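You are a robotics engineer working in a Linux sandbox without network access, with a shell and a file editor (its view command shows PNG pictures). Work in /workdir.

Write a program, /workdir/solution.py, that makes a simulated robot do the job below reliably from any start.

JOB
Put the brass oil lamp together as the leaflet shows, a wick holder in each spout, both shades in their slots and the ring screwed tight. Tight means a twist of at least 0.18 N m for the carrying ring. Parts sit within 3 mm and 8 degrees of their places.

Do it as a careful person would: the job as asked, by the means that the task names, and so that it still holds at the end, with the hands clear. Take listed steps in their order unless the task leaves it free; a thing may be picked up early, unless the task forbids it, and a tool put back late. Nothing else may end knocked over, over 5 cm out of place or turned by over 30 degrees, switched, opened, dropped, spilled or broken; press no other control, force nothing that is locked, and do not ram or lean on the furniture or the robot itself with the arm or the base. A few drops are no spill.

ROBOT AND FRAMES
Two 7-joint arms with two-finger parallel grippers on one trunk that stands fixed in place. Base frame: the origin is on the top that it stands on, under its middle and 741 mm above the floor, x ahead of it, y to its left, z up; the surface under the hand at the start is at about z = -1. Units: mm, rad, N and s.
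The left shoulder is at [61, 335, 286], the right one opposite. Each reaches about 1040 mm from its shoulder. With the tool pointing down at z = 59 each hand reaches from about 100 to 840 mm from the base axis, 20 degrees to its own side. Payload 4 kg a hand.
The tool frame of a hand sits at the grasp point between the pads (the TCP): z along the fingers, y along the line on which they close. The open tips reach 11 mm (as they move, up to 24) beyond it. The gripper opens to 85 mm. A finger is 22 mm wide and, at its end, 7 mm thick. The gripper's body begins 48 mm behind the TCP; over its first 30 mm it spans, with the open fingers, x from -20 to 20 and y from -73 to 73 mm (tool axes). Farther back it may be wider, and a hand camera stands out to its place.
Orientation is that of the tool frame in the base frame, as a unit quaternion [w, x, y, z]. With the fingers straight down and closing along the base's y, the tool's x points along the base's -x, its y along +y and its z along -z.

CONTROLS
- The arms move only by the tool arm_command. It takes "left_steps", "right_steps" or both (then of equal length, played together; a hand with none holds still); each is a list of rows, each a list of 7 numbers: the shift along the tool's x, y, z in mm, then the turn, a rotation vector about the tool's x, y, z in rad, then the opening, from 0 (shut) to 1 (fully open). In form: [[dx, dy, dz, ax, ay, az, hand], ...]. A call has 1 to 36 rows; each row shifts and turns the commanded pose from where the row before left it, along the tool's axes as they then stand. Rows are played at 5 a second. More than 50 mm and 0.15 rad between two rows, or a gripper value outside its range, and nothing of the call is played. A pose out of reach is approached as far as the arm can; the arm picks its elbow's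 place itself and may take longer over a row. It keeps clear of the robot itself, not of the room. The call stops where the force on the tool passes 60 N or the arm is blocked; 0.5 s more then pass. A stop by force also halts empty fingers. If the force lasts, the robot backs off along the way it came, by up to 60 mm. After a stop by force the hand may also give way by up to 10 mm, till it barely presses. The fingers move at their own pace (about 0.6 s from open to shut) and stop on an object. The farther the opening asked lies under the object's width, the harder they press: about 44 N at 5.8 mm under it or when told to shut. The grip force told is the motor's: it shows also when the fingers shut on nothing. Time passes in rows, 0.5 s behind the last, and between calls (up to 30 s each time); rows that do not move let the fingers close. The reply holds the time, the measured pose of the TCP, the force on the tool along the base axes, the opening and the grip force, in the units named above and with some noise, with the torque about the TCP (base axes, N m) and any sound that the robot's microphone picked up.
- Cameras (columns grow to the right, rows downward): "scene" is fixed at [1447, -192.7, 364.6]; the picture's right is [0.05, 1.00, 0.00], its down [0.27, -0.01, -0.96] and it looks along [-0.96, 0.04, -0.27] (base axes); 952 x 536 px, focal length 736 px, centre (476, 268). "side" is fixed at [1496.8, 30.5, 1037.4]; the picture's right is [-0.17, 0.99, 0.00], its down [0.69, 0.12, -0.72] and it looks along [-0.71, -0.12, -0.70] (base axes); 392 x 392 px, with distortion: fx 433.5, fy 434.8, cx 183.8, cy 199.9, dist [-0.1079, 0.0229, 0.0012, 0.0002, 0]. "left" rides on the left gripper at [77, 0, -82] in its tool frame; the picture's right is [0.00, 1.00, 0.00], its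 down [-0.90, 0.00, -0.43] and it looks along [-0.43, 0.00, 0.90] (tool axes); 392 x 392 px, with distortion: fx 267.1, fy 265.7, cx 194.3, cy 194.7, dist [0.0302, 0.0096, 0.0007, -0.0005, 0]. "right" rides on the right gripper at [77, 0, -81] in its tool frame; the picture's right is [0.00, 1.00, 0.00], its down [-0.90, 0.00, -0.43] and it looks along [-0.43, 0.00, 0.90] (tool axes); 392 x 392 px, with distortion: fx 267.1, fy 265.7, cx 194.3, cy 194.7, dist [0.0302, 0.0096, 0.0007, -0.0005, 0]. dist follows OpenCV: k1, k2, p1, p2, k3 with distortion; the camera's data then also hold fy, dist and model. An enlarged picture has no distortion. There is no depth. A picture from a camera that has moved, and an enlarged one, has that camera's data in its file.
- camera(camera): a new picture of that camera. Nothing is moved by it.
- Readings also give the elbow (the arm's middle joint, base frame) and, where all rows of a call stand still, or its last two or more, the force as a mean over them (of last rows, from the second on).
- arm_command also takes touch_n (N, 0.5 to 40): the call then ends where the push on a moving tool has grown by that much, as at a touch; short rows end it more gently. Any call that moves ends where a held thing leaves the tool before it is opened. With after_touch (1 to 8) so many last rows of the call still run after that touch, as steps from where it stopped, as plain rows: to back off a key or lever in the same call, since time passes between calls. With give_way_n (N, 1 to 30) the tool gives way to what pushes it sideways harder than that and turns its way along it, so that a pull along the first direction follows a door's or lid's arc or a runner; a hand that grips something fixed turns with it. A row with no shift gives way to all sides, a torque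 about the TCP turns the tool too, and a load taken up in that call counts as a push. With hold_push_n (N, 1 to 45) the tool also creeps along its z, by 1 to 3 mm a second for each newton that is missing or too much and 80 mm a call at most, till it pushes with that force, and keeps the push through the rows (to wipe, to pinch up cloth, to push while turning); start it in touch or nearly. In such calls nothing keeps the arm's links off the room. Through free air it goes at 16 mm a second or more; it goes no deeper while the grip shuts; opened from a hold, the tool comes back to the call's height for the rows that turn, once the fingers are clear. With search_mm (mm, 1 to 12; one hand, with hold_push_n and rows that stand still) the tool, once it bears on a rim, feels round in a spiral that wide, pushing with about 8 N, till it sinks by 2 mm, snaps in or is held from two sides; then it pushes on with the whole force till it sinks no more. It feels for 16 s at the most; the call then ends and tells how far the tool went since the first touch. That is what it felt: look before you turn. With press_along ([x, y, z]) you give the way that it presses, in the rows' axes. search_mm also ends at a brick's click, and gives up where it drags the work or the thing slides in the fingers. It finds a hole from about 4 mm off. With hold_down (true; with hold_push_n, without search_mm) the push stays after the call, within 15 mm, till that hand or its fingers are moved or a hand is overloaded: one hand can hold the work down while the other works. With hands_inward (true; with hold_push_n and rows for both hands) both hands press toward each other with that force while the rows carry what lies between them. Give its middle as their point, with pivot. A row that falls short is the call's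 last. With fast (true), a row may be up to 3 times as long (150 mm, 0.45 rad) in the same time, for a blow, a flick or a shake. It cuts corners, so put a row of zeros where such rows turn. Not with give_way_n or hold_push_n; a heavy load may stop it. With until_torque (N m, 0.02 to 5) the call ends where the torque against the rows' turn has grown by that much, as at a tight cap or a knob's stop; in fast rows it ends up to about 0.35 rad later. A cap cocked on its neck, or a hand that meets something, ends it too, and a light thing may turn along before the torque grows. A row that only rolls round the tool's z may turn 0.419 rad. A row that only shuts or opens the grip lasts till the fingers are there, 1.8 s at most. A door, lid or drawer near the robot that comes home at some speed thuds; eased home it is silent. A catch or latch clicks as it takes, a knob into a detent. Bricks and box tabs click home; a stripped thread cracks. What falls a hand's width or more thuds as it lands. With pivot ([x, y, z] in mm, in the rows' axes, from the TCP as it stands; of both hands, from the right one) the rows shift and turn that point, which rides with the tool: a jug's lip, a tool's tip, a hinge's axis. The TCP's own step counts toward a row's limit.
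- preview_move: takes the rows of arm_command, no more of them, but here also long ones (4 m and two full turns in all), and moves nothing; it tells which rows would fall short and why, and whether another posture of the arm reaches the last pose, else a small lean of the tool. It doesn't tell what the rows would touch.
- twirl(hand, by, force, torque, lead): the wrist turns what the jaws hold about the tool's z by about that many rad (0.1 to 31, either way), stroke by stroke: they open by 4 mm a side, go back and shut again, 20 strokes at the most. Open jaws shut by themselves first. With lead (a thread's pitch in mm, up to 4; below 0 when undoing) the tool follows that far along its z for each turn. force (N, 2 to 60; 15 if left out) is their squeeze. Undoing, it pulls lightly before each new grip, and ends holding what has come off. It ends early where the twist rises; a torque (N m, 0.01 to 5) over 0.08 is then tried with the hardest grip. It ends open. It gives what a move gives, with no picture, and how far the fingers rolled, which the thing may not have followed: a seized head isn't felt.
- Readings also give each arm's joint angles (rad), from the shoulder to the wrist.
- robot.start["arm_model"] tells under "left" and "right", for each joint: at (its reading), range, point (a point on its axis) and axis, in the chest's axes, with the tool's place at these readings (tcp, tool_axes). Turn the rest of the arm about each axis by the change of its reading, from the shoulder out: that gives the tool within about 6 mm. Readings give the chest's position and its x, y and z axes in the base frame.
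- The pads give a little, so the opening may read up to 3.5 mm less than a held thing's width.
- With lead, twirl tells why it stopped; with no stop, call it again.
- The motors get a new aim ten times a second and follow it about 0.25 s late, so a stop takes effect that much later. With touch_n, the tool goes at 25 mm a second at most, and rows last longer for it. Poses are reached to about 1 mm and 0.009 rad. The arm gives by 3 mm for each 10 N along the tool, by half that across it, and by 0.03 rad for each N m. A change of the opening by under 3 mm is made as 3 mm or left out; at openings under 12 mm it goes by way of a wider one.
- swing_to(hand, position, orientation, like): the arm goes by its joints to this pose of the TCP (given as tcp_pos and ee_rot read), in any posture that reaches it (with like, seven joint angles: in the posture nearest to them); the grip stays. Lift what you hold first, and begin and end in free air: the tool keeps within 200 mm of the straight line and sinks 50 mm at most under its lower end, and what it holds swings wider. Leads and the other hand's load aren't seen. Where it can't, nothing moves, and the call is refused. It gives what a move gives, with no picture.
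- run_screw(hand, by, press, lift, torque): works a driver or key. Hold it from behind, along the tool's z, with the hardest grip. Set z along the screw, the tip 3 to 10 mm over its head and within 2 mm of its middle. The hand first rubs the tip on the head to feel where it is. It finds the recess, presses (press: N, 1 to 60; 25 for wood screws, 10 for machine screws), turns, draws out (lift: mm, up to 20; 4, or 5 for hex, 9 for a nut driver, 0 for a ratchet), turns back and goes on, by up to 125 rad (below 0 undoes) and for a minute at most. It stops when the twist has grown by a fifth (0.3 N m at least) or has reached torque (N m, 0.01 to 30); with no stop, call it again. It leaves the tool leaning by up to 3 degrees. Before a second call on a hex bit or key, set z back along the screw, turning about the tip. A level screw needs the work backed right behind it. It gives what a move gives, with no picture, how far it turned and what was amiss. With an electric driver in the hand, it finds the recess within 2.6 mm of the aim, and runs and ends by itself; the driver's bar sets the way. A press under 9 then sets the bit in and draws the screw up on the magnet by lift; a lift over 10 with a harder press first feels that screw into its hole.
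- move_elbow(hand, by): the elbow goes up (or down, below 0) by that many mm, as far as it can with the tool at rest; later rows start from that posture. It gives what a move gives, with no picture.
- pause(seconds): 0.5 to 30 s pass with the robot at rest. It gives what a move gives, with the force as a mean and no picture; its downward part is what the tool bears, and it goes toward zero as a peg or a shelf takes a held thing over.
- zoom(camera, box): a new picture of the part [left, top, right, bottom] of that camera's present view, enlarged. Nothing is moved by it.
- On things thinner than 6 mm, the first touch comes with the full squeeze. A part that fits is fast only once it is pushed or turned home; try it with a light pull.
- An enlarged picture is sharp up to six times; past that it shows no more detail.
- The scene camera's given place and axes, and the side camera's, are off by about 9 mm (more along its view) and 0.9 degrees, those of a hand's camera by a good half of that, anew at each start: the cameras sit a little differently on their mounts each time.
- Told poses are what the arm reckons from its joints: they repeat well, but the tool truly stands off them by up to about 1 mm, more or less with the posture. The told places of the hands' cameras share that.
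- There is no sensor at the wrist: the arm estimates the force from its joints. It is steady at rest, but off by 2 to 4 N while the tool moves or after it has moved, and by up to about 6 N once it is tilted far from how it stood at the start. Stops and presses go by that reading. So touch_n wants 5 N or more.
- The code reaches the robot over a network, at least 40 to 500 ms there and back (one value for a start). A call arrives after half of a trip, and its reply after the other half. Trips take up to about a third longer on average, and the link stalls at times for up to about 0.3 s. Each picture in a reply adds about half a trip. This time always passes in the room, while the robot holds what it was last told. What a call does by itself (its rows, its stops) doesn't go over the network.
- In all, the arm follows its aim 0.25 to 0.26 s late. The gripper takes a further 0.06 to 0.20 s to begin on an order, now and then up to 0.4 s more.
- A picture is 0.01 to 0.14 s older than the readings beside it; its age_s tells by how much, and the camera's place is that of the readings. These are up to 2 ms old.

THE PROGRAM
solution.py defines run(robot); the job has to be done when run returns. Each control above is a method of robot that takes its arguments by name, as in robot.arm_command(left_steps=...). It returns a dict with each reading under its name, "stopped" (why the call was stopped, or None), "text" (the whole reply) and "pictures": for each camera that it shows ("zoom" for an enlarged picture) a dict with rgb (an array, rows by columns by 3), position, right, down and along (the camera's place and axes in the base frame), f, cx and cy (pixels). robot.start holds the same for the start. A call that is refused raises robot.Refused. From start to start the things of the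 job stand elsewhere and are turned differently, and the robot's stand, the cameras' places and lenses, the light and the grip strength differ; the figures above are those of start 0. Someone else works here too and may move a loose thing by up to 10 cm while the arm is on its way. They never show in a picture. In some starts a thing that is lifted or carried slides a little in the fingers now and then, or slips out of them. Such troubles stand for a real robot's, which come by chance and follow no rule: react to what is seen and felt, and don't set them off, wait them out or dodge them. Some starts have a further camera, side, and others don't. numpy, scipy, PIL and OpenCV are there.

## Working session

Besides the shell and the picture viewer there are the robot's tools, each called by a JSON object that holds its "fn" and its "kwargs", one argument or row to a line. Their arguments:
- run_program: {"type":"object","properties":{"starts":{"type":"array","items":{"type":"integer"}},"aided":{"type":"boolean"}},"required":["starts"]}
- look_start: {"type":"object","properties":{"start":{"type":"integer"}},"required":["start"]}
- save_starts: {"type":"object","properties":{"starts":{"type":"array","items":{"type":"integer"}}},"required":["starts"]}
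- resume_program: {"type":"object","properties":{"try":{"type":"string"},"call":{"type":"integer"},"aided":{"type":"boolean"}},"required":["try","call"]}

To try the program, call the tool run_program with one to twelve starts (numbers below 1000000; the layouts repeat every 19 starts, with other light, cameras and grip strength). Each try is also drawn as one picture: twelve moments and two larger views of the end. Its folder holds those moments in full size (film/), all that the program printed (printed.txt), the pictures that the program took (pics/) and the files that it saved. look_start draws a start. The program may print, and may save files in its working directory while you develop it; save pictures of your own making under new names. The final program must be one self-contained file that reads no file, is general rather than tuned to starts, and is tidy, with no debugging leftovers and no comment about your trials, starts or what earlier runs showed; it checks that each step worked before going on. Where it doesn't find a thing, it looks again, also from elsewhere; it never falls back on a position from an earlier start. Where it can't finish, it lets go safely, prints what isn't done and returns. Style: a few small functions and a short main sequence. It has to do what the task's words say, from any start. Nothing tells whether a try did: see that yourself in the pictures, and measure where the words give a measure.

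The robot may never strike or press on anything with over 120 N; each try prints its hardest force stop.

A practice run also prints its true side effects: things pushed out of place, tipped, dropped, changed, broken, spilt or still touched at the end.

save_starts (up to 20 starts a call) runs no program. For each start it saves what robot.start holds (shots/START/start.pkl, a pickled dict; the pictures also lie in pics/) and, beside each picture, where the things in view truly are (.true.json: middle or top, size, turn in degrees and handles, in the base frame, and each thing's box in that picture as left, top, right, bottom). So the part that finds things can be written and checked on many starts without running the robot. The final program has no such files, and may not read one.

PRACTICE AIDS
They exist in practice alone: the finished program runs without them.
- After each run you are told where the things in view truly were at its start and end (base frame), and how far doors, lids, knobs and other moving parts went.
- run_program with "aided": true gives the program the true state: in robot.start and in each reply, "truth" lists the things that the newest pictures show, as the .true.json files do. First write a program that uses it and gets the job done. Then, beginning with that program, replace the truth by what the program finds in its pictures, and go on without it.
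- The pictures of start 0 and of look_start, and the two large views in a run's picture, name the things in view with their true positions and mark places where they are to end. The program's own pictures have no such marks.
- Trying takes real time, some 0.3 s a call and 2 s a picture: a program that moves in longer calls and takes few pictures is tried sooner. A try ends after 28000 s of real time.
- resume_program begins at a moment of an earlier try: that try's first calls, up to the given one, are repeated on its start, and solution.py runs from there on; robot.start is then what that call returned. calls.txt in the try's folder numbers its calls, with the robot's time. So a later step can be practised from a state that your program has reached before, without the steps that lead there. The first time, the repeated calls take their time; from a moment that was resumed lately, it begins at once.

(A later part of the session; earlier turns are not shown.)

```bash
cd /workdir && cat src/2_vision.py
```

```text
# ---------------------------------------------------------------- pictures

class Picture:
    """An undistorted picture from a camera at `eye`; screens are (shape, pose) pairs that may hide things."""

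    def __init__(self, data, eye, screens=()):
        self.rgb = np.asarray(data["rgb"], np.float32)
        self.eye, self.screens = eye, list(screens)
        self.f, self.centre = data["f"], np.array([data["cx"], data["cy"]]) - 0.5
        self.size = np.array(self.rgb.shape[1::-1])
        self.tones = cv2.GaussianBlur(np.sqrt(self.rgb + 4), (0, 0), 0.9)

    def project(self, points):
        local = apply(inv(self.eye), points)
        return self.centre + self.f * local[..., :2] / np.maximum(local[..., 2:], 5)

    def holds(self, pixels, border=0):
        return ((pixels >= border) & (pixels <= self.size - 1 - border)).all(-1)

    def scale_at(self, point):
        """Pixels to the mm."""
        return self.f / max(apply(inv(self.eye), point)[2], 5)

    def point_at(self, pixel, height):
        ray = self.eye[:3, :3] @ [*(pixel - self.centre) / self.f, 1]
        return self.eye[:3, 3] + ray * (height - self.eye[2, 3]) / min(ray[2], -0.01)

    def mask(self, solids):
        """The pixels that these (shape, pose) pairs cover."""
        mask = np.zeros(self.rgb.shape[:2], np.uint8)
        for shape, T in solids:
            fill(mask, [self.project(apply(T, piece)) for piece in shape.pieces])
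        return mask > 0

    @cached_property
    def colours(self):
        """Masks of the blue table, brass, wood, and all that is pale."""
        red, green, blue = cv2.GaussianBlur(self.rgb, (0, 0), 0.8).transpose(2, 0, 1)
        table = (blue - red > 0.3 * blue + 6) & (blue > green + 4)
        brass = (green - blue > 0.38 * green + 4) & (red > blue)
        pale = ~table & ~brass & (green > 90)
        wood = pale & (red - blue > 0.1 * red) & (green - blue > 0.04 * green)
        return SimpleNamespace(table=table, brass=brass, pale=pale, wood=wood)

    def edge_field(self, blur):
        """Strength and doubled direction of the edges, so that all clear edges count alike."""
        gy, gx = np.gradient(self.tones, axis=(0, 1))
        xx, xy, yy = (gx * gx).sum(2), (gx * gy).sum(2), (gy * gy).sum(2)
        around = cv2.GaussianBlur(xx + yy, (0, 0), 3)
        return cv2.GaussianBlur(np.dstack([xx - yy, 2 * xy]) / (around + 0.03)[..., None], (0, 0), blur)


def fill(canvas, clouds):
    for cloud in clouds:
        cv2.fillConvexPoly(canvas, cv2.convexHull(np.round(cloud * 16).astype(np.int32)), 1, shift=4)


def sample(image, pixels):
    pixels = pixels.astype(np.float32)
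    return cv2.remap(image, pixels[..., 0], pixels[..., 1], cv2.INTER_LINEAR, borderMode=cv2.BORDER_REPLICATE)


def trace(picture, loop, spacing):
    """Points along a closed line in space, with the line's normals in the picture."""
    loop = np.vstack([loop, loop[:1]])
    steps = np.diff(picture.project(loop), axis=0)
    lengths = norm(steps, axis=1) + 1e-9
    ends = np.cumsum(lengths)
    at = np.arange(spacing / 2, ends[-1], spacing)
    i = np.searchsorted(ends, at)
    points = loop[i + 1] - (loop[i + 1] - loop[i]) * ((ends[i] - at) / lengths[i])[:, None]
    return points, steps[i, ::-1] * [1, -1] / lengths[i, None]


def outline(picture, shape, T, spacing=5):
    """The points of the shape's edges that the picture can show, with their normals."""
    eye, loops = picture.eye[:3, 3], []
    for piece in shape.pieces:
        piece = apply(T, piece)
        loops.append(piece[cv2.convexHull(picture.project(piece).astype(np.float32), returnPoints=False)[:, 0]])
    for rim in shape.rims:
        rim = apply(T, rim)
        if np.cross(rim[1] - rim[0], rim[2] - rim[1]) @ (eye - rim[0]) > 0:
            loops.append(rim)
    points, normals = map(np.vstack, zip(*[trace(picture, loop, spacing) for loop in loops]))
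    seen = picture.holds(picture.project(points), 4)
    for solid, at in [(shape, T)] + picture.screens:
        seen[seen] = ~solid.hides(at, points[seen], eye)
    return points[seen], normals[seen]


def edge_offsets(picture, pixels, normals, reach):
    """How far along each normal the best edge lies, and how clear it is (0 to 1)."""
    along = np.arange(-reach - 1, reach + 1.1, 0.5)
    tones = sample(picture.tones, pixels[:, None] + along[:, None] * normals[:, None])
    slope, along = norm(tones[:, 2:] - tones[:, :-2], axis=2), along[2:-2]
    before, here, after = slope[:, :-2], slope[:, 1:-1], slope[:, 2:]
    peaks = here * ((here >= before) & (here > after))
    best = np.arange(len(pixels)), np.argmax(peaks * np.exp(-(along / reach) ** 2), 1)
    bend = np.minimum(before[best] - 2 * here[best] + after[best], -1e-6)
    offsets = along[best[1]] + np.clip(0.25 * (before[best] - after[best]) / bend, -0.5, 0.5)
    return offsets, np.clip((peaks[best] - 0.08) / 0.2, 0, 1)


class Fit:
    """Lays a shape's edges onto those in the pictures, starting from a guess.

    `spread` tells how far the guess may be off along and about `axes`.
    The result is `pose`, and `quality`: the share of the edges that were found there.
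    """

    def __init__(self, shape, guess, pictures, spread, axes=np.eye(3)):
        self.shape, self.guess, self.pictures = shape, guess, pictures
        self.frame, self.spread = pose(apply(guess, shape.middle), axes), np.array(spread, float)
        self.change, self.quality = np.zeros(6), 0.0
        for width in (1.0, 0.3, 0.1):
            self.search(width)
        for reach in (4, 3, 2.5, 2.5, 2.5):
            self.snap(reach)
        self.pose = self.motion(self.change) @ guess

    def motion(self, change):
        change = change * self.spread
        return self.frame @ pose(change[:3], Rotation.from_rotvec(change[3:], degrees=True).as_matrix()) @ inv(self.frame)

    def edges(self):
        """For each picture: the edge pixels, their normals and how they move with the pose."""
        now = self.motion(self.change)
        nudges = [self.motion(self.change + step) @ inv(now) for step in np.eye(6) * 0.01]
        for picture in self.pictures:
            points, normals = outline(picture, self.shape, now @ self.guess)
            if len(points) >= 10:
                pixels = picture.project(points)
                flow = np.stack([picture.project(apply(nudge, points)) - pixels for nudge in nudges], 2) / 0.01
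                yield picture, pixels, normals, flow

    def search(self, width):
        trials = RANDOM.normal(size=(1200, 6)) * width * np.linspace(0, 1, 1200)[:, None] ** 0.3
        scores = np.zeros(len(trials))
        for picture, pixels, normals, flow in self.edges():
            some = slice(None, None, 1 + len(pixels) // 250)
            (nx, ny), flow = normals[some].T, flow[some]
            field = picture.edge_field(np.clip(0.12 * width * np.sqrt((flow ** 2).sum((1, 2)).mean()), 0.8, 7))
            moved = pixels[some] + (trials @ flow.reshape(-1, 6).T).reshape(len(trials), -1, 2)
            scores += (sample(field, moved) * np.stack([nx * nx - ny * ny, 2 * nx * ny], 1)).sum((1, 2))
        self.change += trials[np.argmax(scores * (1 - 0.006 * ((self.change + trials) ** 2).sum(1)))]

    def snap(self, reach):
        system, pull, found = np.eye(6), -self.change, [[0.0]]
        for picture, pixels, normals, flow in self.edges():
            offsets, clear = edge_offsets(picture, pixels, normals, reach)
            rows = np.einsum("nk,nkd->nd", normals, flow)
            weights = 0.3 * clear / (1 + (3 * offsets / reach) ** 2)
            system, pull = system + rows.T * weights @ rows, pull + rows.T @ (weights * offsets)
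            found.append(clear * (abs(offsets) < 1.6))
        self.change += np.linalg.solve(system, pull)
        self.quality = np.concatenate(found).mean()


def best_of(fits):
    return max(fits, key=lambda fit: fit.quality)


def grown(mask, by):
    return cv2.distanceTransform((~mask).astype(np.uint8), cv2.DIST_L2, 5) <= by


def opened(mask, by):
    return grown(~grown(~mask, by), by)


def patches(mask, least):
    """The connected patches of a mask that have at least so many pixels, the largest first."""
    labels, _ = ndimage.label(mask)
    sizes = np.bincount(labels.ravel())
    return [labels == label for label in np.argsort(-sizes) if label and sizes[label] >= least]


def large(mask, least):
    return np.any([np.zeros_like(mask), *patches(mask, least)], axis=0)


def stencil(mask, scale):
    """Weights that sum votes of 1 on the mask and of -1 around it to 1."""
    band = grown(mask, max(3 * scale, 1.5)) & ~mask
    return (mask / max(mask.sum(), 1) - band / max(band.sum(), 1)).astype(np.float32) / 2


class Scene:
    """A picture of the table. `votes` is 1 where a part may be, -1 where none is and 0 where it cannot tell."""

    def __init__(self, picture, table):
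        self.picture, self.table = picture, table
        self.scale = picture.scale_at(picture.point_at(picture.size / 2, table))
        self.hidden = grown(np.pad(picture.mask(picture.screens)[1:-1, 1:-1], 1, constant_values=True), 2)
        bulk = large(opened(picture.colours.pale, 1), 500 * self.scale ** 2)
        ground = large(picture.colours.table | grown(bulk, 1), 130 * self.scale ** 2)
        self.votes = np.where(self.hidden, 0, np.where(opened(~ground, 1), 1, -1)).astype(np.float32)

    def covered_by(self, parts):
        return grown(self.picture.mask([part.solid for part in parts]), 1.5 + 3 * self.scale)

    def lacks(self, part):
        """Whether the part's place is in view and empty."""
        votes = self.votes[self.picture.mask([part.solid])]
        in_view = self.picture.holds(self.picture.project(part.middle), 8)
        return in_view and (votes < 0).sum() > 0.6 * votes.size

    def suspects(self):
        """The patches that have a part's size and lie on the table or on wood."""
        colours = self.picture.colours
        for patch in patches(self.votes > 0, 70 * self.scale ** 2):
            area, around = patch.sum() / self.scale ** 2, grown(patch, 2 + 3 * self.scale) & (self.votes < 0)
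            stout = 350 < area < 3000 and opened(patch, 8 * self.scale).any()
            if area < 60000 and (stout or colours.brass[patch].sum() > 25 * self.scale ** 2):
                if (colours.table | colours.wood)[around].sum() > 0.5 * around.sum():
                    yield patch

    def is_cut(self, part):
        return (self.covered_by([part]) & self.hidden).any()

    def place_of(self, patch, height):
        return self.picture.point_at(np.argwhere(patch).mean(0)[::-1], height)

    def slide(self, kind, T, votes, shrink, pixels):
        """Slides the outline of a resting part over the pixels of a patch; gives the best score and the part there."""
        picture, middle = self.picture, apply(T, kind.shape.middle)
        there = shifted(T, picture.point_at(pixels.mean(0) / shrink, middle[2]) - middle)
        clouds = [np.clip(picture.project(apply(there, piece)) * shrink - pixels.mean(0), -90, 90)
                  for piece in kind.shape.pieces]
        half = abs(np.vstack(clouds)).max(0).astype(int) + 5
        mask = np.zeros(2 * half[::-1] + 1, np.uint8)
        fill(mask, [cloud + half for cloud in clouds])
        (left, top), (right, bottom) = pixels.min(0) - half + 100, pixels.max(0) + half + 101
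        scores = cv2.matchTemplate(votes[top:bottom, left:right], stencil(mask > 0, 0.8), cv2.TM_CCORR)
        _, score, _, best = cv2.minMaxLoc(scores)
        place = picture.point_at((pixels.min(0) + best + 0.5) / shrink - 0.5, middle[2])
        return score, Part(kind, shifted(T, place - middle))

    def judge(self, part):
        """Fits a part to the picture and tells how well it matches, from 0 to 1."""
        kind, upright = part.kind, lean_of(part.pose) < 1
        sway = 1.5 if kind is SHADE or not upright else 0.01
        spin = 0.01 if kind.period < 90 and upright else 5
        fit = Fit(kind.shape, part.pose, [self.picture], (2.5, 2.5, 0.3, sway, sway, spin))
        part.pose = fit.pose
        if kind is FONT:
            part.pose = max(fit.pose, fit.pose @ turned("z", 90),
                            key=lambda T: Fit(FONT_HOLE, T, [self.picture], [0.2] * 6).quality)
        mask = self.picture.mask([part.solid])
        if (self.picture.colours.brass[mask].sum() > 0.15 * mask.sum()) == (kind is COLLAR):
            return 0
        weights = stencil(mask, self.scale)
        agreement = (weights * self.votes).sum() / max(abs(weights * self.votes).sum(), 0.75)
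        return 0.6 * agreement + 0.4 * fit.quality - 0.02 * (not upright)

    def identify(self, patch, kinds):
        """The part that best explains a patch or a good share of it, if any does."""
        shrink = 0.8 / self.scale
        votes = np.pad(cv2.resize(self.votes, None, fx=shrink, fy=shrink, interpolation=cv2.INTER_AREA), (100, 102))
        pixels = (np.argwhere(patch)[::1 + patch.sum() // 300, ::-1] * shrink).astype(int)
        span = norm(np.ptp(pixels, axis=0)) / 0.8
        tried = [max((self.slide(kind, T, votes, shrink, pixels) for T in kind.resting(lean, self.table)), key=first)
                 for kind in kinds if span > 0.7 * kind.shape.radius for lean in kind.leans]
        judged = [(self.judge(part), part) for score, part in tried if score > max(0.4, max(tried, key=first)[0] - 0.25)]
        found = [(match + 0.3 * self.picture.mask([part.solid])[patch].mean(), part) for match, part in judged
                 if match > 0.66 and (part.kind.shape.radius > 50 or not self.is_cut(part))]
        return max(found, key=first, default=(0, None))[1]

    def strangers(self, known):
        """The patches that the known parts do not account for."""
        covered = self.covered_by(known)
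        return [patch for patch in self.suspects() if opened(patch & ~covered, 1).sum() > 70 * self.scale ** 2]

    def parts_in(self, patch, kinds):
        """The parts that make up a patch, taken off one at a time."""
        part = self.identify(patch, kinds)
        if part:
            yield part
            covered = self.covered_by([part]) & patch
            self.votes[covered] = 0
            for rest in patches(opened(patch & ~covered, 1), 70 * self.scale ** 2) if covered.any() else []:
                yield from self.parts_in(rest, kinds)
```

```bash
cd /workdir && cat src/3_hand.py src/4_bench.py
```

```text
# ---------------------------------------------------------------- hands

FULL_OPENING, SAFE_HEIGHT = 85, 380
SHOULDER, UPPER_ARM, FOREARM, WRIST = np.array([60.0, 330.0, 286.0]), 421, 314, 310


def attitude(heading, tilt):
    """Fingers down and camera toward the heading, then tilted so that the fingers point that way."""
    return turned("ZYX", [heading, -tilt, 180])


def angles_of(T):
    """The heading and the tilt of a tool."""
    return np.degrees([np.arctan2(T[0, 1], -T[1, 1]), np.arctan2(T[2, 0], -T[2, 2])])


def tip_depth(opening):
    return np.sqrt(57.15 ** 2 - (opening / 2 - 5.1) ** 2) - 32.5


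def hand_boxes(opening):
    """The hand as boxes mirrored in y: ranges of x, y and z in the tool frame, and the rounding."""
    y, tip = opening / 2, tip_depth(opening)
    return np.array([[-11, 11, y, y + 6.5, tip - 38, tip, 2],  # pad
                     [-7.5, 7.5, y + 6, y + 13, tip - 45, tip - 6, 2],  # finger
                     [-19.5, 19.5, y + 3, y + 20, tip - 75, tip - 38, 5],  # inner knuckle
                     [-13, 13, y + 10, y + 32, -90, tip - 50, 6],  # outer knuckle
                     [-20, 20, -45, 45, -100, -48, 5],  # palm
                     [-56, -32, -17, 17, -116, -77, 2],  # plug
                     [66, 99, -22, 22, -111, -77, 10],  # camera
                     [-38, 38, -45, 45, -240, -96, 15],  # body
                     [0, 75, -46, 46, -165, -110, 10],  # camera mount
                     [-65, 65, -65, 65, -370, -200, 55]])  # wrist


def mirrored(boxes):
    return Shape([box(b[:2], side * b[2:4], b[4:6]) for b in boxes for side in (-1, 1)])


def fingers(opening):
    return mirrored(hand_boxes(opening)[:5])


PAD_STRIPES = mirrored(np.array([[10.98, 11, 42.55, 44.1, -26, 8.3], [10.98, 11, 44.1, 49.15, -26, 8.3]]))
TRUNK = Shape([lathe((54, -5), (51, 55)), box((-100, 53), (-27, 27), (55, 118)),
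               np.vstack([circle(20, 100) - [20, 0, 0], circle(20, 700) - [120, 0, 0]])]
              + [piece + SHOULDER * [1, side, 0] for side in (-1, 1)
                 for piece in (lathe((48, 0), (50, 340)), box((-51, 51), (-51, 51), (-5, 8)))])


def rows_through(start, way, opening, stride, swing):
    rows = []
    for here, there in zip([start, *way], way):
        change = inv(here) @ there
        turn = Rotation.from_matrix(change[:3, :3]).as_rotvec()
        count = int(max(norm(change[:3, 3]) / stride, norm(turn) / swing)) + 1
        for i in range(count):
            shift = Rotation.from_rotvec(-turn * i / count).apply(change[:3, 3] / count)
            rows.append(np.r_[shift, turn / count, opening / FULL_OPENING].tolist())
    return rows


class Hand:
    """One arm with its gripper and camera. `load` is the hold on the part that it carries, if any."""

    def __init__(self, robot, side):
        self.robot, self.side, self.reply = robot, side, robot.start
        self.opening, self.load = FULL_OPENING, None
        self.outward = 1 if side == "left" else -1
        self.shoulder = SHOULDER * [1, self.outward, 1]
        self.rest = shifted(attitude(30 * self.outward, 0), (380, 560 * self.outward, SAFE_HEIGHT))
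        self.lens = robot.start["pictures"][side]
        axes = Rotation.from_matrix(np.array([self.lens[k] for k in ("right", "down", "along")]).T)
        self.mount = inv(self.at) @ pose(self.lens["position"], axes.as_matrix())

    def reading(self, name):
        return np.array(self.reply[f"{self.side}_{name}"])

    @property
    def at(self):
        return pose(self.reading("tcp_pos"), Rotation.from_quat(np.roll(self.reading("ee_rot"), -1)).as_matrix())

    def wrist_at(self, T):
        return T[:3, 3] - WRIST * T[:3, 2]

    def bearing_at(self, T):
        x, y, _ = self.wrist_at(T) - self.shoulder
        return np.degrees(np.arctan2(y, x))

    def elbow_at(self, T):
        """The highest place that the elbow can have with the tool at T."""
        ahead = self.wrist_at(T) - self.shoulder
        along = (UPPER_ARM ** 2 - FOREARM ** 2 + ahead @ ahead) / (2 * norm(ahead))
        ahead /= norm(ahead)
        across = UP - ahead * ahead[2]
        return self.shoulder + along * ahead + np.sqrt(max(UPPER_ARM ** 2 - along ** 2, 0)) * across / norm(across)

    def strain(self, T):
        """How near the arm is to its limits with the tool at T; infinite beyond them."""
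        ahead = self.wrist_at(T) - self.shoulder
        bend = np.degrees(np.arccos(np.clip((self.wrist_at(T) - self.elbow_at(T)) @ T[:3, 2] / FOREARM, -1, 1)))
        slack = np.array([UPPER_ARM + FOREARM - 6 - norm(ahead), norm(ahead) - 255, norm(ahead[:2]) - 40,
                          3 * (120 - bend), 3 * (150 - abs(self.bearing_at(T)))])
        twist = wrapped(angles_of(T)[0] - self.bearing_at(T))
        return (50 / (slack + 5)).sum() + (twist / 150) ** 4 if slack.min() > 0 else np.inf

    def play(self, rows, **manner):
        """Plays the rows and tells whether all of them ran."""
        for begin in range(0, len(rows), 36):
            self.reply = self.robot.arm_command(**{f"{self.side}_steps": rows[begin:begin + 36]}, **manner)
            if self.reply["stopped"] or "out of reach" in self.reply["text"]:
                return False
        return True

    def stay(self, count=1, **manner):
        self.play([[0, 0, 0, 0, 0, 0, self.opening / FULL_OPENING]] * count, **manner)

    def set_opening(self, opening):
        self.opening = float(opening)
        self.stay()

    def go(self, *way, stride=40, swing=0.14, **manner):
        return self.play(rows_through(self.at, way, self.opening, stride, swing), **manner)

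    def can_go(self, *way):
        rows = rows_through(self.at, way, self.opening, 1000, 1.6)
        try:
            return "every row is in reach" in self.robot.preview_move(**{f"{self.side}_steps": rows})["text"]
        except self.robot.Refused:
            return False

    def move(self, *way, **manner):
        if not (self.can_go(*way) and self.go(*way, **manner)):
            raise Setback(f"the {self.side} hand did not get through")

    def settle(self, T):
        """Goes to a pose as exactly as the arm can."""
        self.move(T, stride=15)
        for _ in range(3):
            miss = T[:3, 3] - self.at[:3, 3]
            if abs(miss[:2]).max() > 0.55:
                self.go(shifted(self.at, 0.8 * miss))

    def swing(self, T):
        """Goes by the joints into a posture with the elbow up."""
        try:
            self.reply = self.robot.swing_to(
                hand=self.side, position=T[:3, 3].tolist(),
                orientation=np.roll(Rotation.from_matrix(T[:3, :3]).as_quat(), 1).tolist(),
                like=[float(np.radians(-self.outward * self.bearing_at(T))), 0, 0, 1.5, 0, 1, 0])
        except self.robot.Refused as refusal:
            raise Setback(f"the {self.side} arm cannot swing there") from refusal

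    def raise_elbow(self):
        sag = self.elbow_at(self.at)[2] - self.reading("elbow")[2]
        if sag > 50:
            with contextlib.suppress(self.robot.Refused):
                self.reply = self.robot.move_elbow(hand=self.side, by=float(min(sag, 200)))

    def picture(self, point=None, radius=0):
        """An undistorted picture of the surroundings of a point, or of all that the camera sees."""
        whole = Picture(self.lens, self.at @ self.mount)
        middle, half = whole.size / 2, whole.size[0] / 2
        if point is not None:
            half = np.clip(radius * whole.scale_at(point), half / 6, half)
            middle = np.clip(whole.project(point), half, whole.size - half)
        frame = np.clip(np.r_[middle - half, middle + half], 0, whole.size[0]).tolist()
        data = self.robot.zoom(camera=self.side, box=frame)["pictures"]["zoom"]
        return Picture(data, whole.eye, [(fingers(self.reading("grip_width")), self.at), (TRUNK, pose())])

    def calibrate(self):
        """Finds how the camera really sits, from the stripes on the open pads."""
        pictures = [self.picture(apply(self.at, (11, y, -11)), 33) for y in (-46, 46)]
        for picture in pictures:
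            picture.eye, picture.screens = self.mount, []
        best = Fit(PAD_STRIPES, pose(), pictures, (4, 4, 4, 0.3, 0.3, 0.3))
        for scatter in (5, 2) * 12:
            guess = pose(best.pose[:3, 3] + scatter * RANDOM.normal(size=3))
            best = best_of([best, Fit(PAD_STRIPES, guess, pictures, (2, 2, 2, 0.3, 0.3, 0.3))])
        self.mount = inv(best.pose) @ self.mount
        return best.quality > 0.85


# ---------------------------------------------------------------- what stands where

CELL = 5
CELLS = np.mgrid[-300:1100:CELL, -950:550:CELL, 0:1].transpose(1, 2, 3, 0)[:, :, 0].astype(float)
WOOD_HEIGHT, LEAFLET_HEIGHT = 16, 270
LOOKOUTS = {"left": [(400, 100, 0, 20), (210, 190, 0, -5)],
            "right": [(330, -550, -40, 15), (650, -330, 0, 25), (450, -150, 0, 25), (210, -190, 0, -5)]}


class Bench:
    """The table, the loose parts on it, and the lamp as far as it is built."""

    def __init__(self):
        self.table, self.loose, self.foot, self.fitted = -4.0, [], None, {}
        self.free, self.wood = np.zeros((2,) + CELLS.shape[:2], bool)

    @property
    def lamp(self):
        return [self.foot, *self.fitted.values()] if self.foot else []

    def spare(self, kind):
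        return [part for part in self.loose if part.kind is kind]

    def missing(self, kind):
        return kind.count - sum(part.kind is kind for part in self.loose + self.lamp)

    def carrier(self, seat):
        return next(part for part in self.lamp if part.kind is seat.carrier)

    def goal(self, seat):
        return self.carrier(seat).pose @ pose(seat.place)

    def lamp_kind(self):
        """The lamp as one thing to look for."""
        placed = [(part.kind.shape, inv(self.foot.pose) @ part.pose) for part in self.lamp] or [(FOOT.shape, pose())]
        shape = Shape([apply(T, piece) for shape, T in placed for piece in shape.pieces])
        return Kind("lamp", shape, [], period=180)

    def move_lamp(self, change):
        for part in self.lamp:
            part.pose = change @ part.pose

    def note(self, part, picture):
        """Takes in a part that was just seen, in place of what was believed before."""
        if part.kind in KINDS:
            self.loose = [old for old in self.loose if norm((old.middle - part.middle)[:2]) > 12] + [part]
            if self.missing(part.kind) < 0:
                self.loose.remove(self.spare(part.kind)[0])
        elif self.foot:
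            self.move_lamp(nearest_twin(part, self.foot.pose) @ inv(self.foot.pose))
        else:
            self.foot = Part(FOOT, Fit(FOOT.shape, part.pose, [picture], (2, 2, 4, 0.01, 0.01, 5)).pose)
            self.table = self.foot.pose[2, 3]

    def study(self, picture):
        scene = Scene(picture, self.table)
        self.loose = [part for part in self.loose if not scene.lacks(part)]
        for patch in scene.strangers(self.loose + self.lamp):
            for part in scene.parts_in(patch, KINDS + [self.lamp_kind()]):
                self.note(part, picture)

    def chart(self, scene):
        picture = scene.picture
        for layer, mask, height in ((self.free, picture.colours.table, 0), (self.wood, picture.colours.wood, WOOD_HEIGHT)):
            pixels = picture.project(CELLS + (self.table + height) * UP)
            layer |= picture.holds(pixels) & (sample(np.float32(mask & ~scene.hidden), pixels) > 0.5)

    def look_around(self, hand):
        """Takes an overview from where the hand is, and a closer picture of all that is new in it."""
        scene = Scene(hand.picture(), self.table)
        self.chart(scene)
        self.loose = [part for part in self.loose if not scene.lacks(part)]
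        for patch in scene.strangers(self.loose + self.lamp):
            place = scene.place_of(patch, self.table + 15)
            if scene.covered_by(self.loose + self.lamp)[patch].mean() < 0.95 and norm(place) < 1100:
                self.study(hand.picture(place, 125))

    def fixtures(self):
        """Points on the wooden blocks, and on a box around the leaflet: the one large thing that is not the lamp."""
        top = np.zeros(self.free.shape, np.uint8)
        fill(top, [np.argwhere(opened(self.free, 3))[:, ::-1]])
        taken = (top > 0) & ~self.free
        tall = large(opened(taken, 40 / CELL), 25000 / CELL ** 2)
        blocks = grown(opened(taken & self.wood, 1), 2) & taken
        wall = CELLS[tall & grown(~tall, 1)][::2]
        points = [CELLS[blocks] + WOOD_HEIGHT * UP, CELLS[::4, ::4][tall[::4, ::4]] + LEAFLET_HEIGHT * UP]
        return np.vstack(points + [wall + z * UP for z in range(LEAFLET_HEIGHT, 0, -25)]) + self.table * UP


def nearest_twin(part, like):
    """Of the poses that the part may as well be said to have, the one that is turned most like the given."""
    change = inv(part.pose) @ like
    spin = np.degrees(np.arctan2(change[1, 0] - change[0, 1], change[0, 0] + change[1, 1]))
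    return part.pose @ turned("z", 180 * round(spin / 180) if part.kind.period == 180 else spin)


# ---------------------------------------------------------------- planning

LEAST_GAP, ROUTE_GAP, JAW_PLAY = 1.5, 15, 13


def lowest(boxes, T):
    reach = np.minimum((boxes[:, 0:6:2] + boxes[:, 6:]) * T[2, :3], (boxes[:, 1:6:2] - boxes[:, 6:]) * T[2, :3])
    return T[2, 3] + (reach.sum(1) - boxes[:, 6]).min()


def gap(boxes, T, points):
    """The distance, up to 30, between the points and rounded boxes that are mirrored in y."""
    low, high, rounding = boxes[:, 0:6:2], boxes[:, 1:6:2], boxes[:, 6:]
    local = (points - T[:3, 3]) @ T[:3, :3]
    x, y, z = local.T
    np.abs(y, out=y)
    (x0, _, z0), (x1, y1, z1) = low.min(0) - 30, high.max(0) + 30
    near = local[(y < y1) & (x > x0) & (x < x1) & (z > z0) & (z < z1), None]
    outside = np.maximum(np.maximum(low + rounding - near, near - high + rounding), 0)
    return (np.sqrt(np.einsum("pbk,pbk->pb", outside, outside)) - rounding.T).min(initial=30)


@dataclass(eq=False)
class Hold:
    """A hand's hold on a part; `tool` is the tool's pose in the part's frame."""
    kind: Kind
    tool: np.ndarray
    width: float
    cost: float = 0


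class Room:
    """All that a hand has to keep clear of."""

    def __init__(self, bench, without=None):
        parts = [apply(part.pose, part.kind.shape.skin(5)) for part in bench.loose + bench.lamp if part is not without]
        self.table, self.points = bench.table, np.vstack([bench.fixtures(), TRUNK.skin(15), *parts])
        self.tree = cKDTree(self.points)

    def clearance(self, hand, T, opening, load=None):
        boxes = hand_boxes(opening)
        forearm = np.linspace(hand.wrist_at(T), hand.elbow_at(T), 5)
        gaps = [gap(boxes, T, self.points), lowest(boxes[2:], T) - self.table - 4,
                self.tree.query(forearm, distance_upper_bound=90)[0].min() - 60]
        if load:
            gaps.append(gap(load.kind.shape.bounds, T @ inv(load.tool), self.points))
            gaps.append(lowest(load.kind.shape.bounds, T @ inv(load.tool)) - self.table)
        return min(gaps)

    def effort(self, hand, T, opening, depth=0):
        """How hard it is to take or leave a part with the tool at T; infinite where it cannot be done."""
        if abs(T[2, 1]) > 0.1 or not -52 < angles_of(T)[1] < 72:
            return np.inf
        hover, lifted, _ = approach(T)
        stops = [T, shifted(T, (depth + 15) * UP), shifted(T, depth / 2 * UP), (hover + lifted) / 2, hover]
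        total = max(hand.strain(stop) for stop in (stops[0], stops[1], hover))
        for stop in stops:
            if total < np.inf:
                clearance = self.clearance(hand, stop, opening)
                total += 6 / clearance if clearance > LEAST_GAP else np.inf
        return total

    def routes(self, hand, start, end, opening, load=None):
        """Clear ways between two tool poses that go no higher than they have to, the plainest first."""
        shares = np.linspace(0, 1, 31)[:, None]
        angles = Rotation.from_matrix([start[:3, :3], end[:3, :3]]).as_euler("ZYX", degrees=True)
        headings = [hand.bearing_at(T) + wrapped(angles_of(T)[0] - hand.bearing_at(T)) for T in (start, end)]
        turn, ahead = headings[1] - headings[0], (end - start)[:3, 3] * [1, 1, 0]
        turn = wrapped(turn) if abs(wrapped(turn)) < 30 else turn
        aside = np.cross(UP, ahead) / max(norm(ahead), 1) * np.sin(np.pi * shares)
        at_start, at_end = (self.clearance(hand, T, opening, load) - 0.5 for T in (start, end))
        gaps = np.minimum(np.minimum(at_start + 80 * shares, at_end + 80 * shares[::-1]), ROUTE_GAP)[:, 0]
        for bulge, swing in itertools.product((0, 100, -100, 200, -200), (turn, turn - np.copysign(360, turn))):
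            if abs(swing) <= max(abs(turn), 270):
                turns = turned("ZYX", angles[0] + shares * [swing, *wrapped(angles[1] - angles[0])[1:]])
                way = pose(start[:3, 3] + shares * ahead + bulge * aside) @ turns
                way[1:, 2, 3] = min(start[2, 3], end[2, 3]) if load else np.linspace(start, end, 31)[1:, 2, 3]
                way[-1] = end
                if self.lift_clear(hand, way, gaps, opening, load):
                    yield [*way[::3], end]

    def lift_clear(self, hand, way, gaps, opening, load):
        """Lifts the poses of a way, without dips, until each has its gap; tells whether that could be done."""
        def is_clear(T, least):
            return hand.strain(T) < np.inf and self.clearance(hand, T, opening, load) >= least

        for T, least in zip(way[1:-1], gaps[1:-1]):
            while not is_clear(T, least):
                T[2, 3] += 20
                if T[2, 3] > SAFE_HEIGHT + 40:
                    return False
        heights = ndimage.maximum_filter1d(way[:, 2, 3], 5)
        way[:, 2, 3] = np.minimum(np.maximum.accumulate(heights), np.maximum.accumulate(heights[::-1])[::-1])
        way[:, 2, 3] = np.interp(range(len(way)), range(0, len(way), 3), way[::3, 2, 3])
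        return all(is_clear(T, min(least, 8)) for T, least in zip(way[1:-1], gaps[1:-1]))


def approach(T):
    """The way in to a part: from behind, along the fingers, and last straight down."""
    lifted = shifted(T, 15 * UP)
    return [lifted @ pose((0, 0, -60)), lifted, T]


def holds(part, table):
    """The holds that a part allows as it rests, each as deep in the fingers as the table lets it be."""
    for grip, tilt in itertools.product(part.kind.grips, range(-180, 180, 5)):
        turn, upright = attitude(grip.heading, tilt), lean_of(part.pose) < 10
        twin = min(part.kind.twins(part.pose), key=lambda T: abs((T @ turn)[2, 1]) + (T @ turn)[2, 2])
        slant, boxes = angles_of(twin @ turn)[1], hand_boxes(grip.width + 3)
        if not -52 < slant < 72 or upright and (tilt < -20 or tilt % 10 and abs(tilt - grip.tilt) > 10):
            continue
        for bite in range(grip.bite, 2, -1):
            touch = (np.clip(slant / 30, -1, 1) * min(bite - 11, 0), 0, tip_depth(grip.width) - bite)
            tool = pose(grip.height * UP) @ turn @ inv(pose(touch))
            if lowest(boxes, twin @ tool) > table + LEAST_GAP and gap(boxes, tool, part.kind.shape.skin(5)) > 0:
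                yield Hold(part.kind, tool, grip.width, abs(tilt - grip.tilt) / 10 + (grip.bite - bite) / 10 + grip.cost)
                break


def stations(room, hand, hold, poses, depth=0):
    """The few easiest of these poses of a part, well apart, as (effort, pose) pairs."""
    chosen = []
    rated = [(room.effort(hand, T @ hold.tool, hold.width + JAW_PLAY, depth), T) for T in poses]
    for effort, T in sorted(rated, key=first):
        if effort < np.inf and all(angle_between(T, other) > 25 for _, other in chosen):
            chosen.append((effort, T))
    return chosen[:5]


@dataclass(eq=False)
class Plan:
    hand: Hand
    hold: Hold
    start: np.ndarray
    goal: np.ndarray


def plans(bench, hands, part, goals, depth):
    """Ways to bring a part to one of the goals in one hold, the easiest first."""
    room, rated = Room(bench, without=part), []
    for hold, hand in itertools.product(holds(part, bench.table), hands):
        ends = stations(room, hand, hold, goals, depth) if part.kind is not RING or depth < 6 or hold.tool[2, 2] < -0.999 else []
        begins = stations(room, hand, hold, part.kind.twins(part.pose)) if ends else []
        for (taking, start), (leaving, goal) in itertools.product(begins, ends):
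            turning = angle_between(start, goal) + angle_between(hand.at, start @ hold.tool) / 2
            rated.append((hold.cost + taking + leaving + turning / 120, Plan(hand, hold, start, goal)))
    return [plan for _, plan in sorted(rated, key=first)]


def free_spots(bench, hands, part):
    """Roomy places on the table that both hands can reach, the best first."""
    free = bench.free.copy()
    for other in bench.loose + bench.lamp[:1]:
        free &= norm((CELLS - other.middle)[..., :2], axis=2) > min(other.kind.shape.radius, 100)
    space = ndimage.distance_transform_edt(free)[::4, ::4] * CELL
    rated, spots = [], []
    for spot, around in zip(CELLS[::4, ::4].reshape(-1, 3), space.ravel()):
        if around > part.kind.shape.radius + 5:
            strain = sum(min(hand.strain(shifted(attitude(0, 0), spot + 100 * UP)), 8) for hand in hands)
            rated.append((strain + 200 / around + norm(spot - part.middle) / 200, spot))
    for _, spot in sorted(rated, key=first):
        if all(norm(spot - other) > 70 for other in spots):
            spots.append(spot)
    return spots[:5]
```

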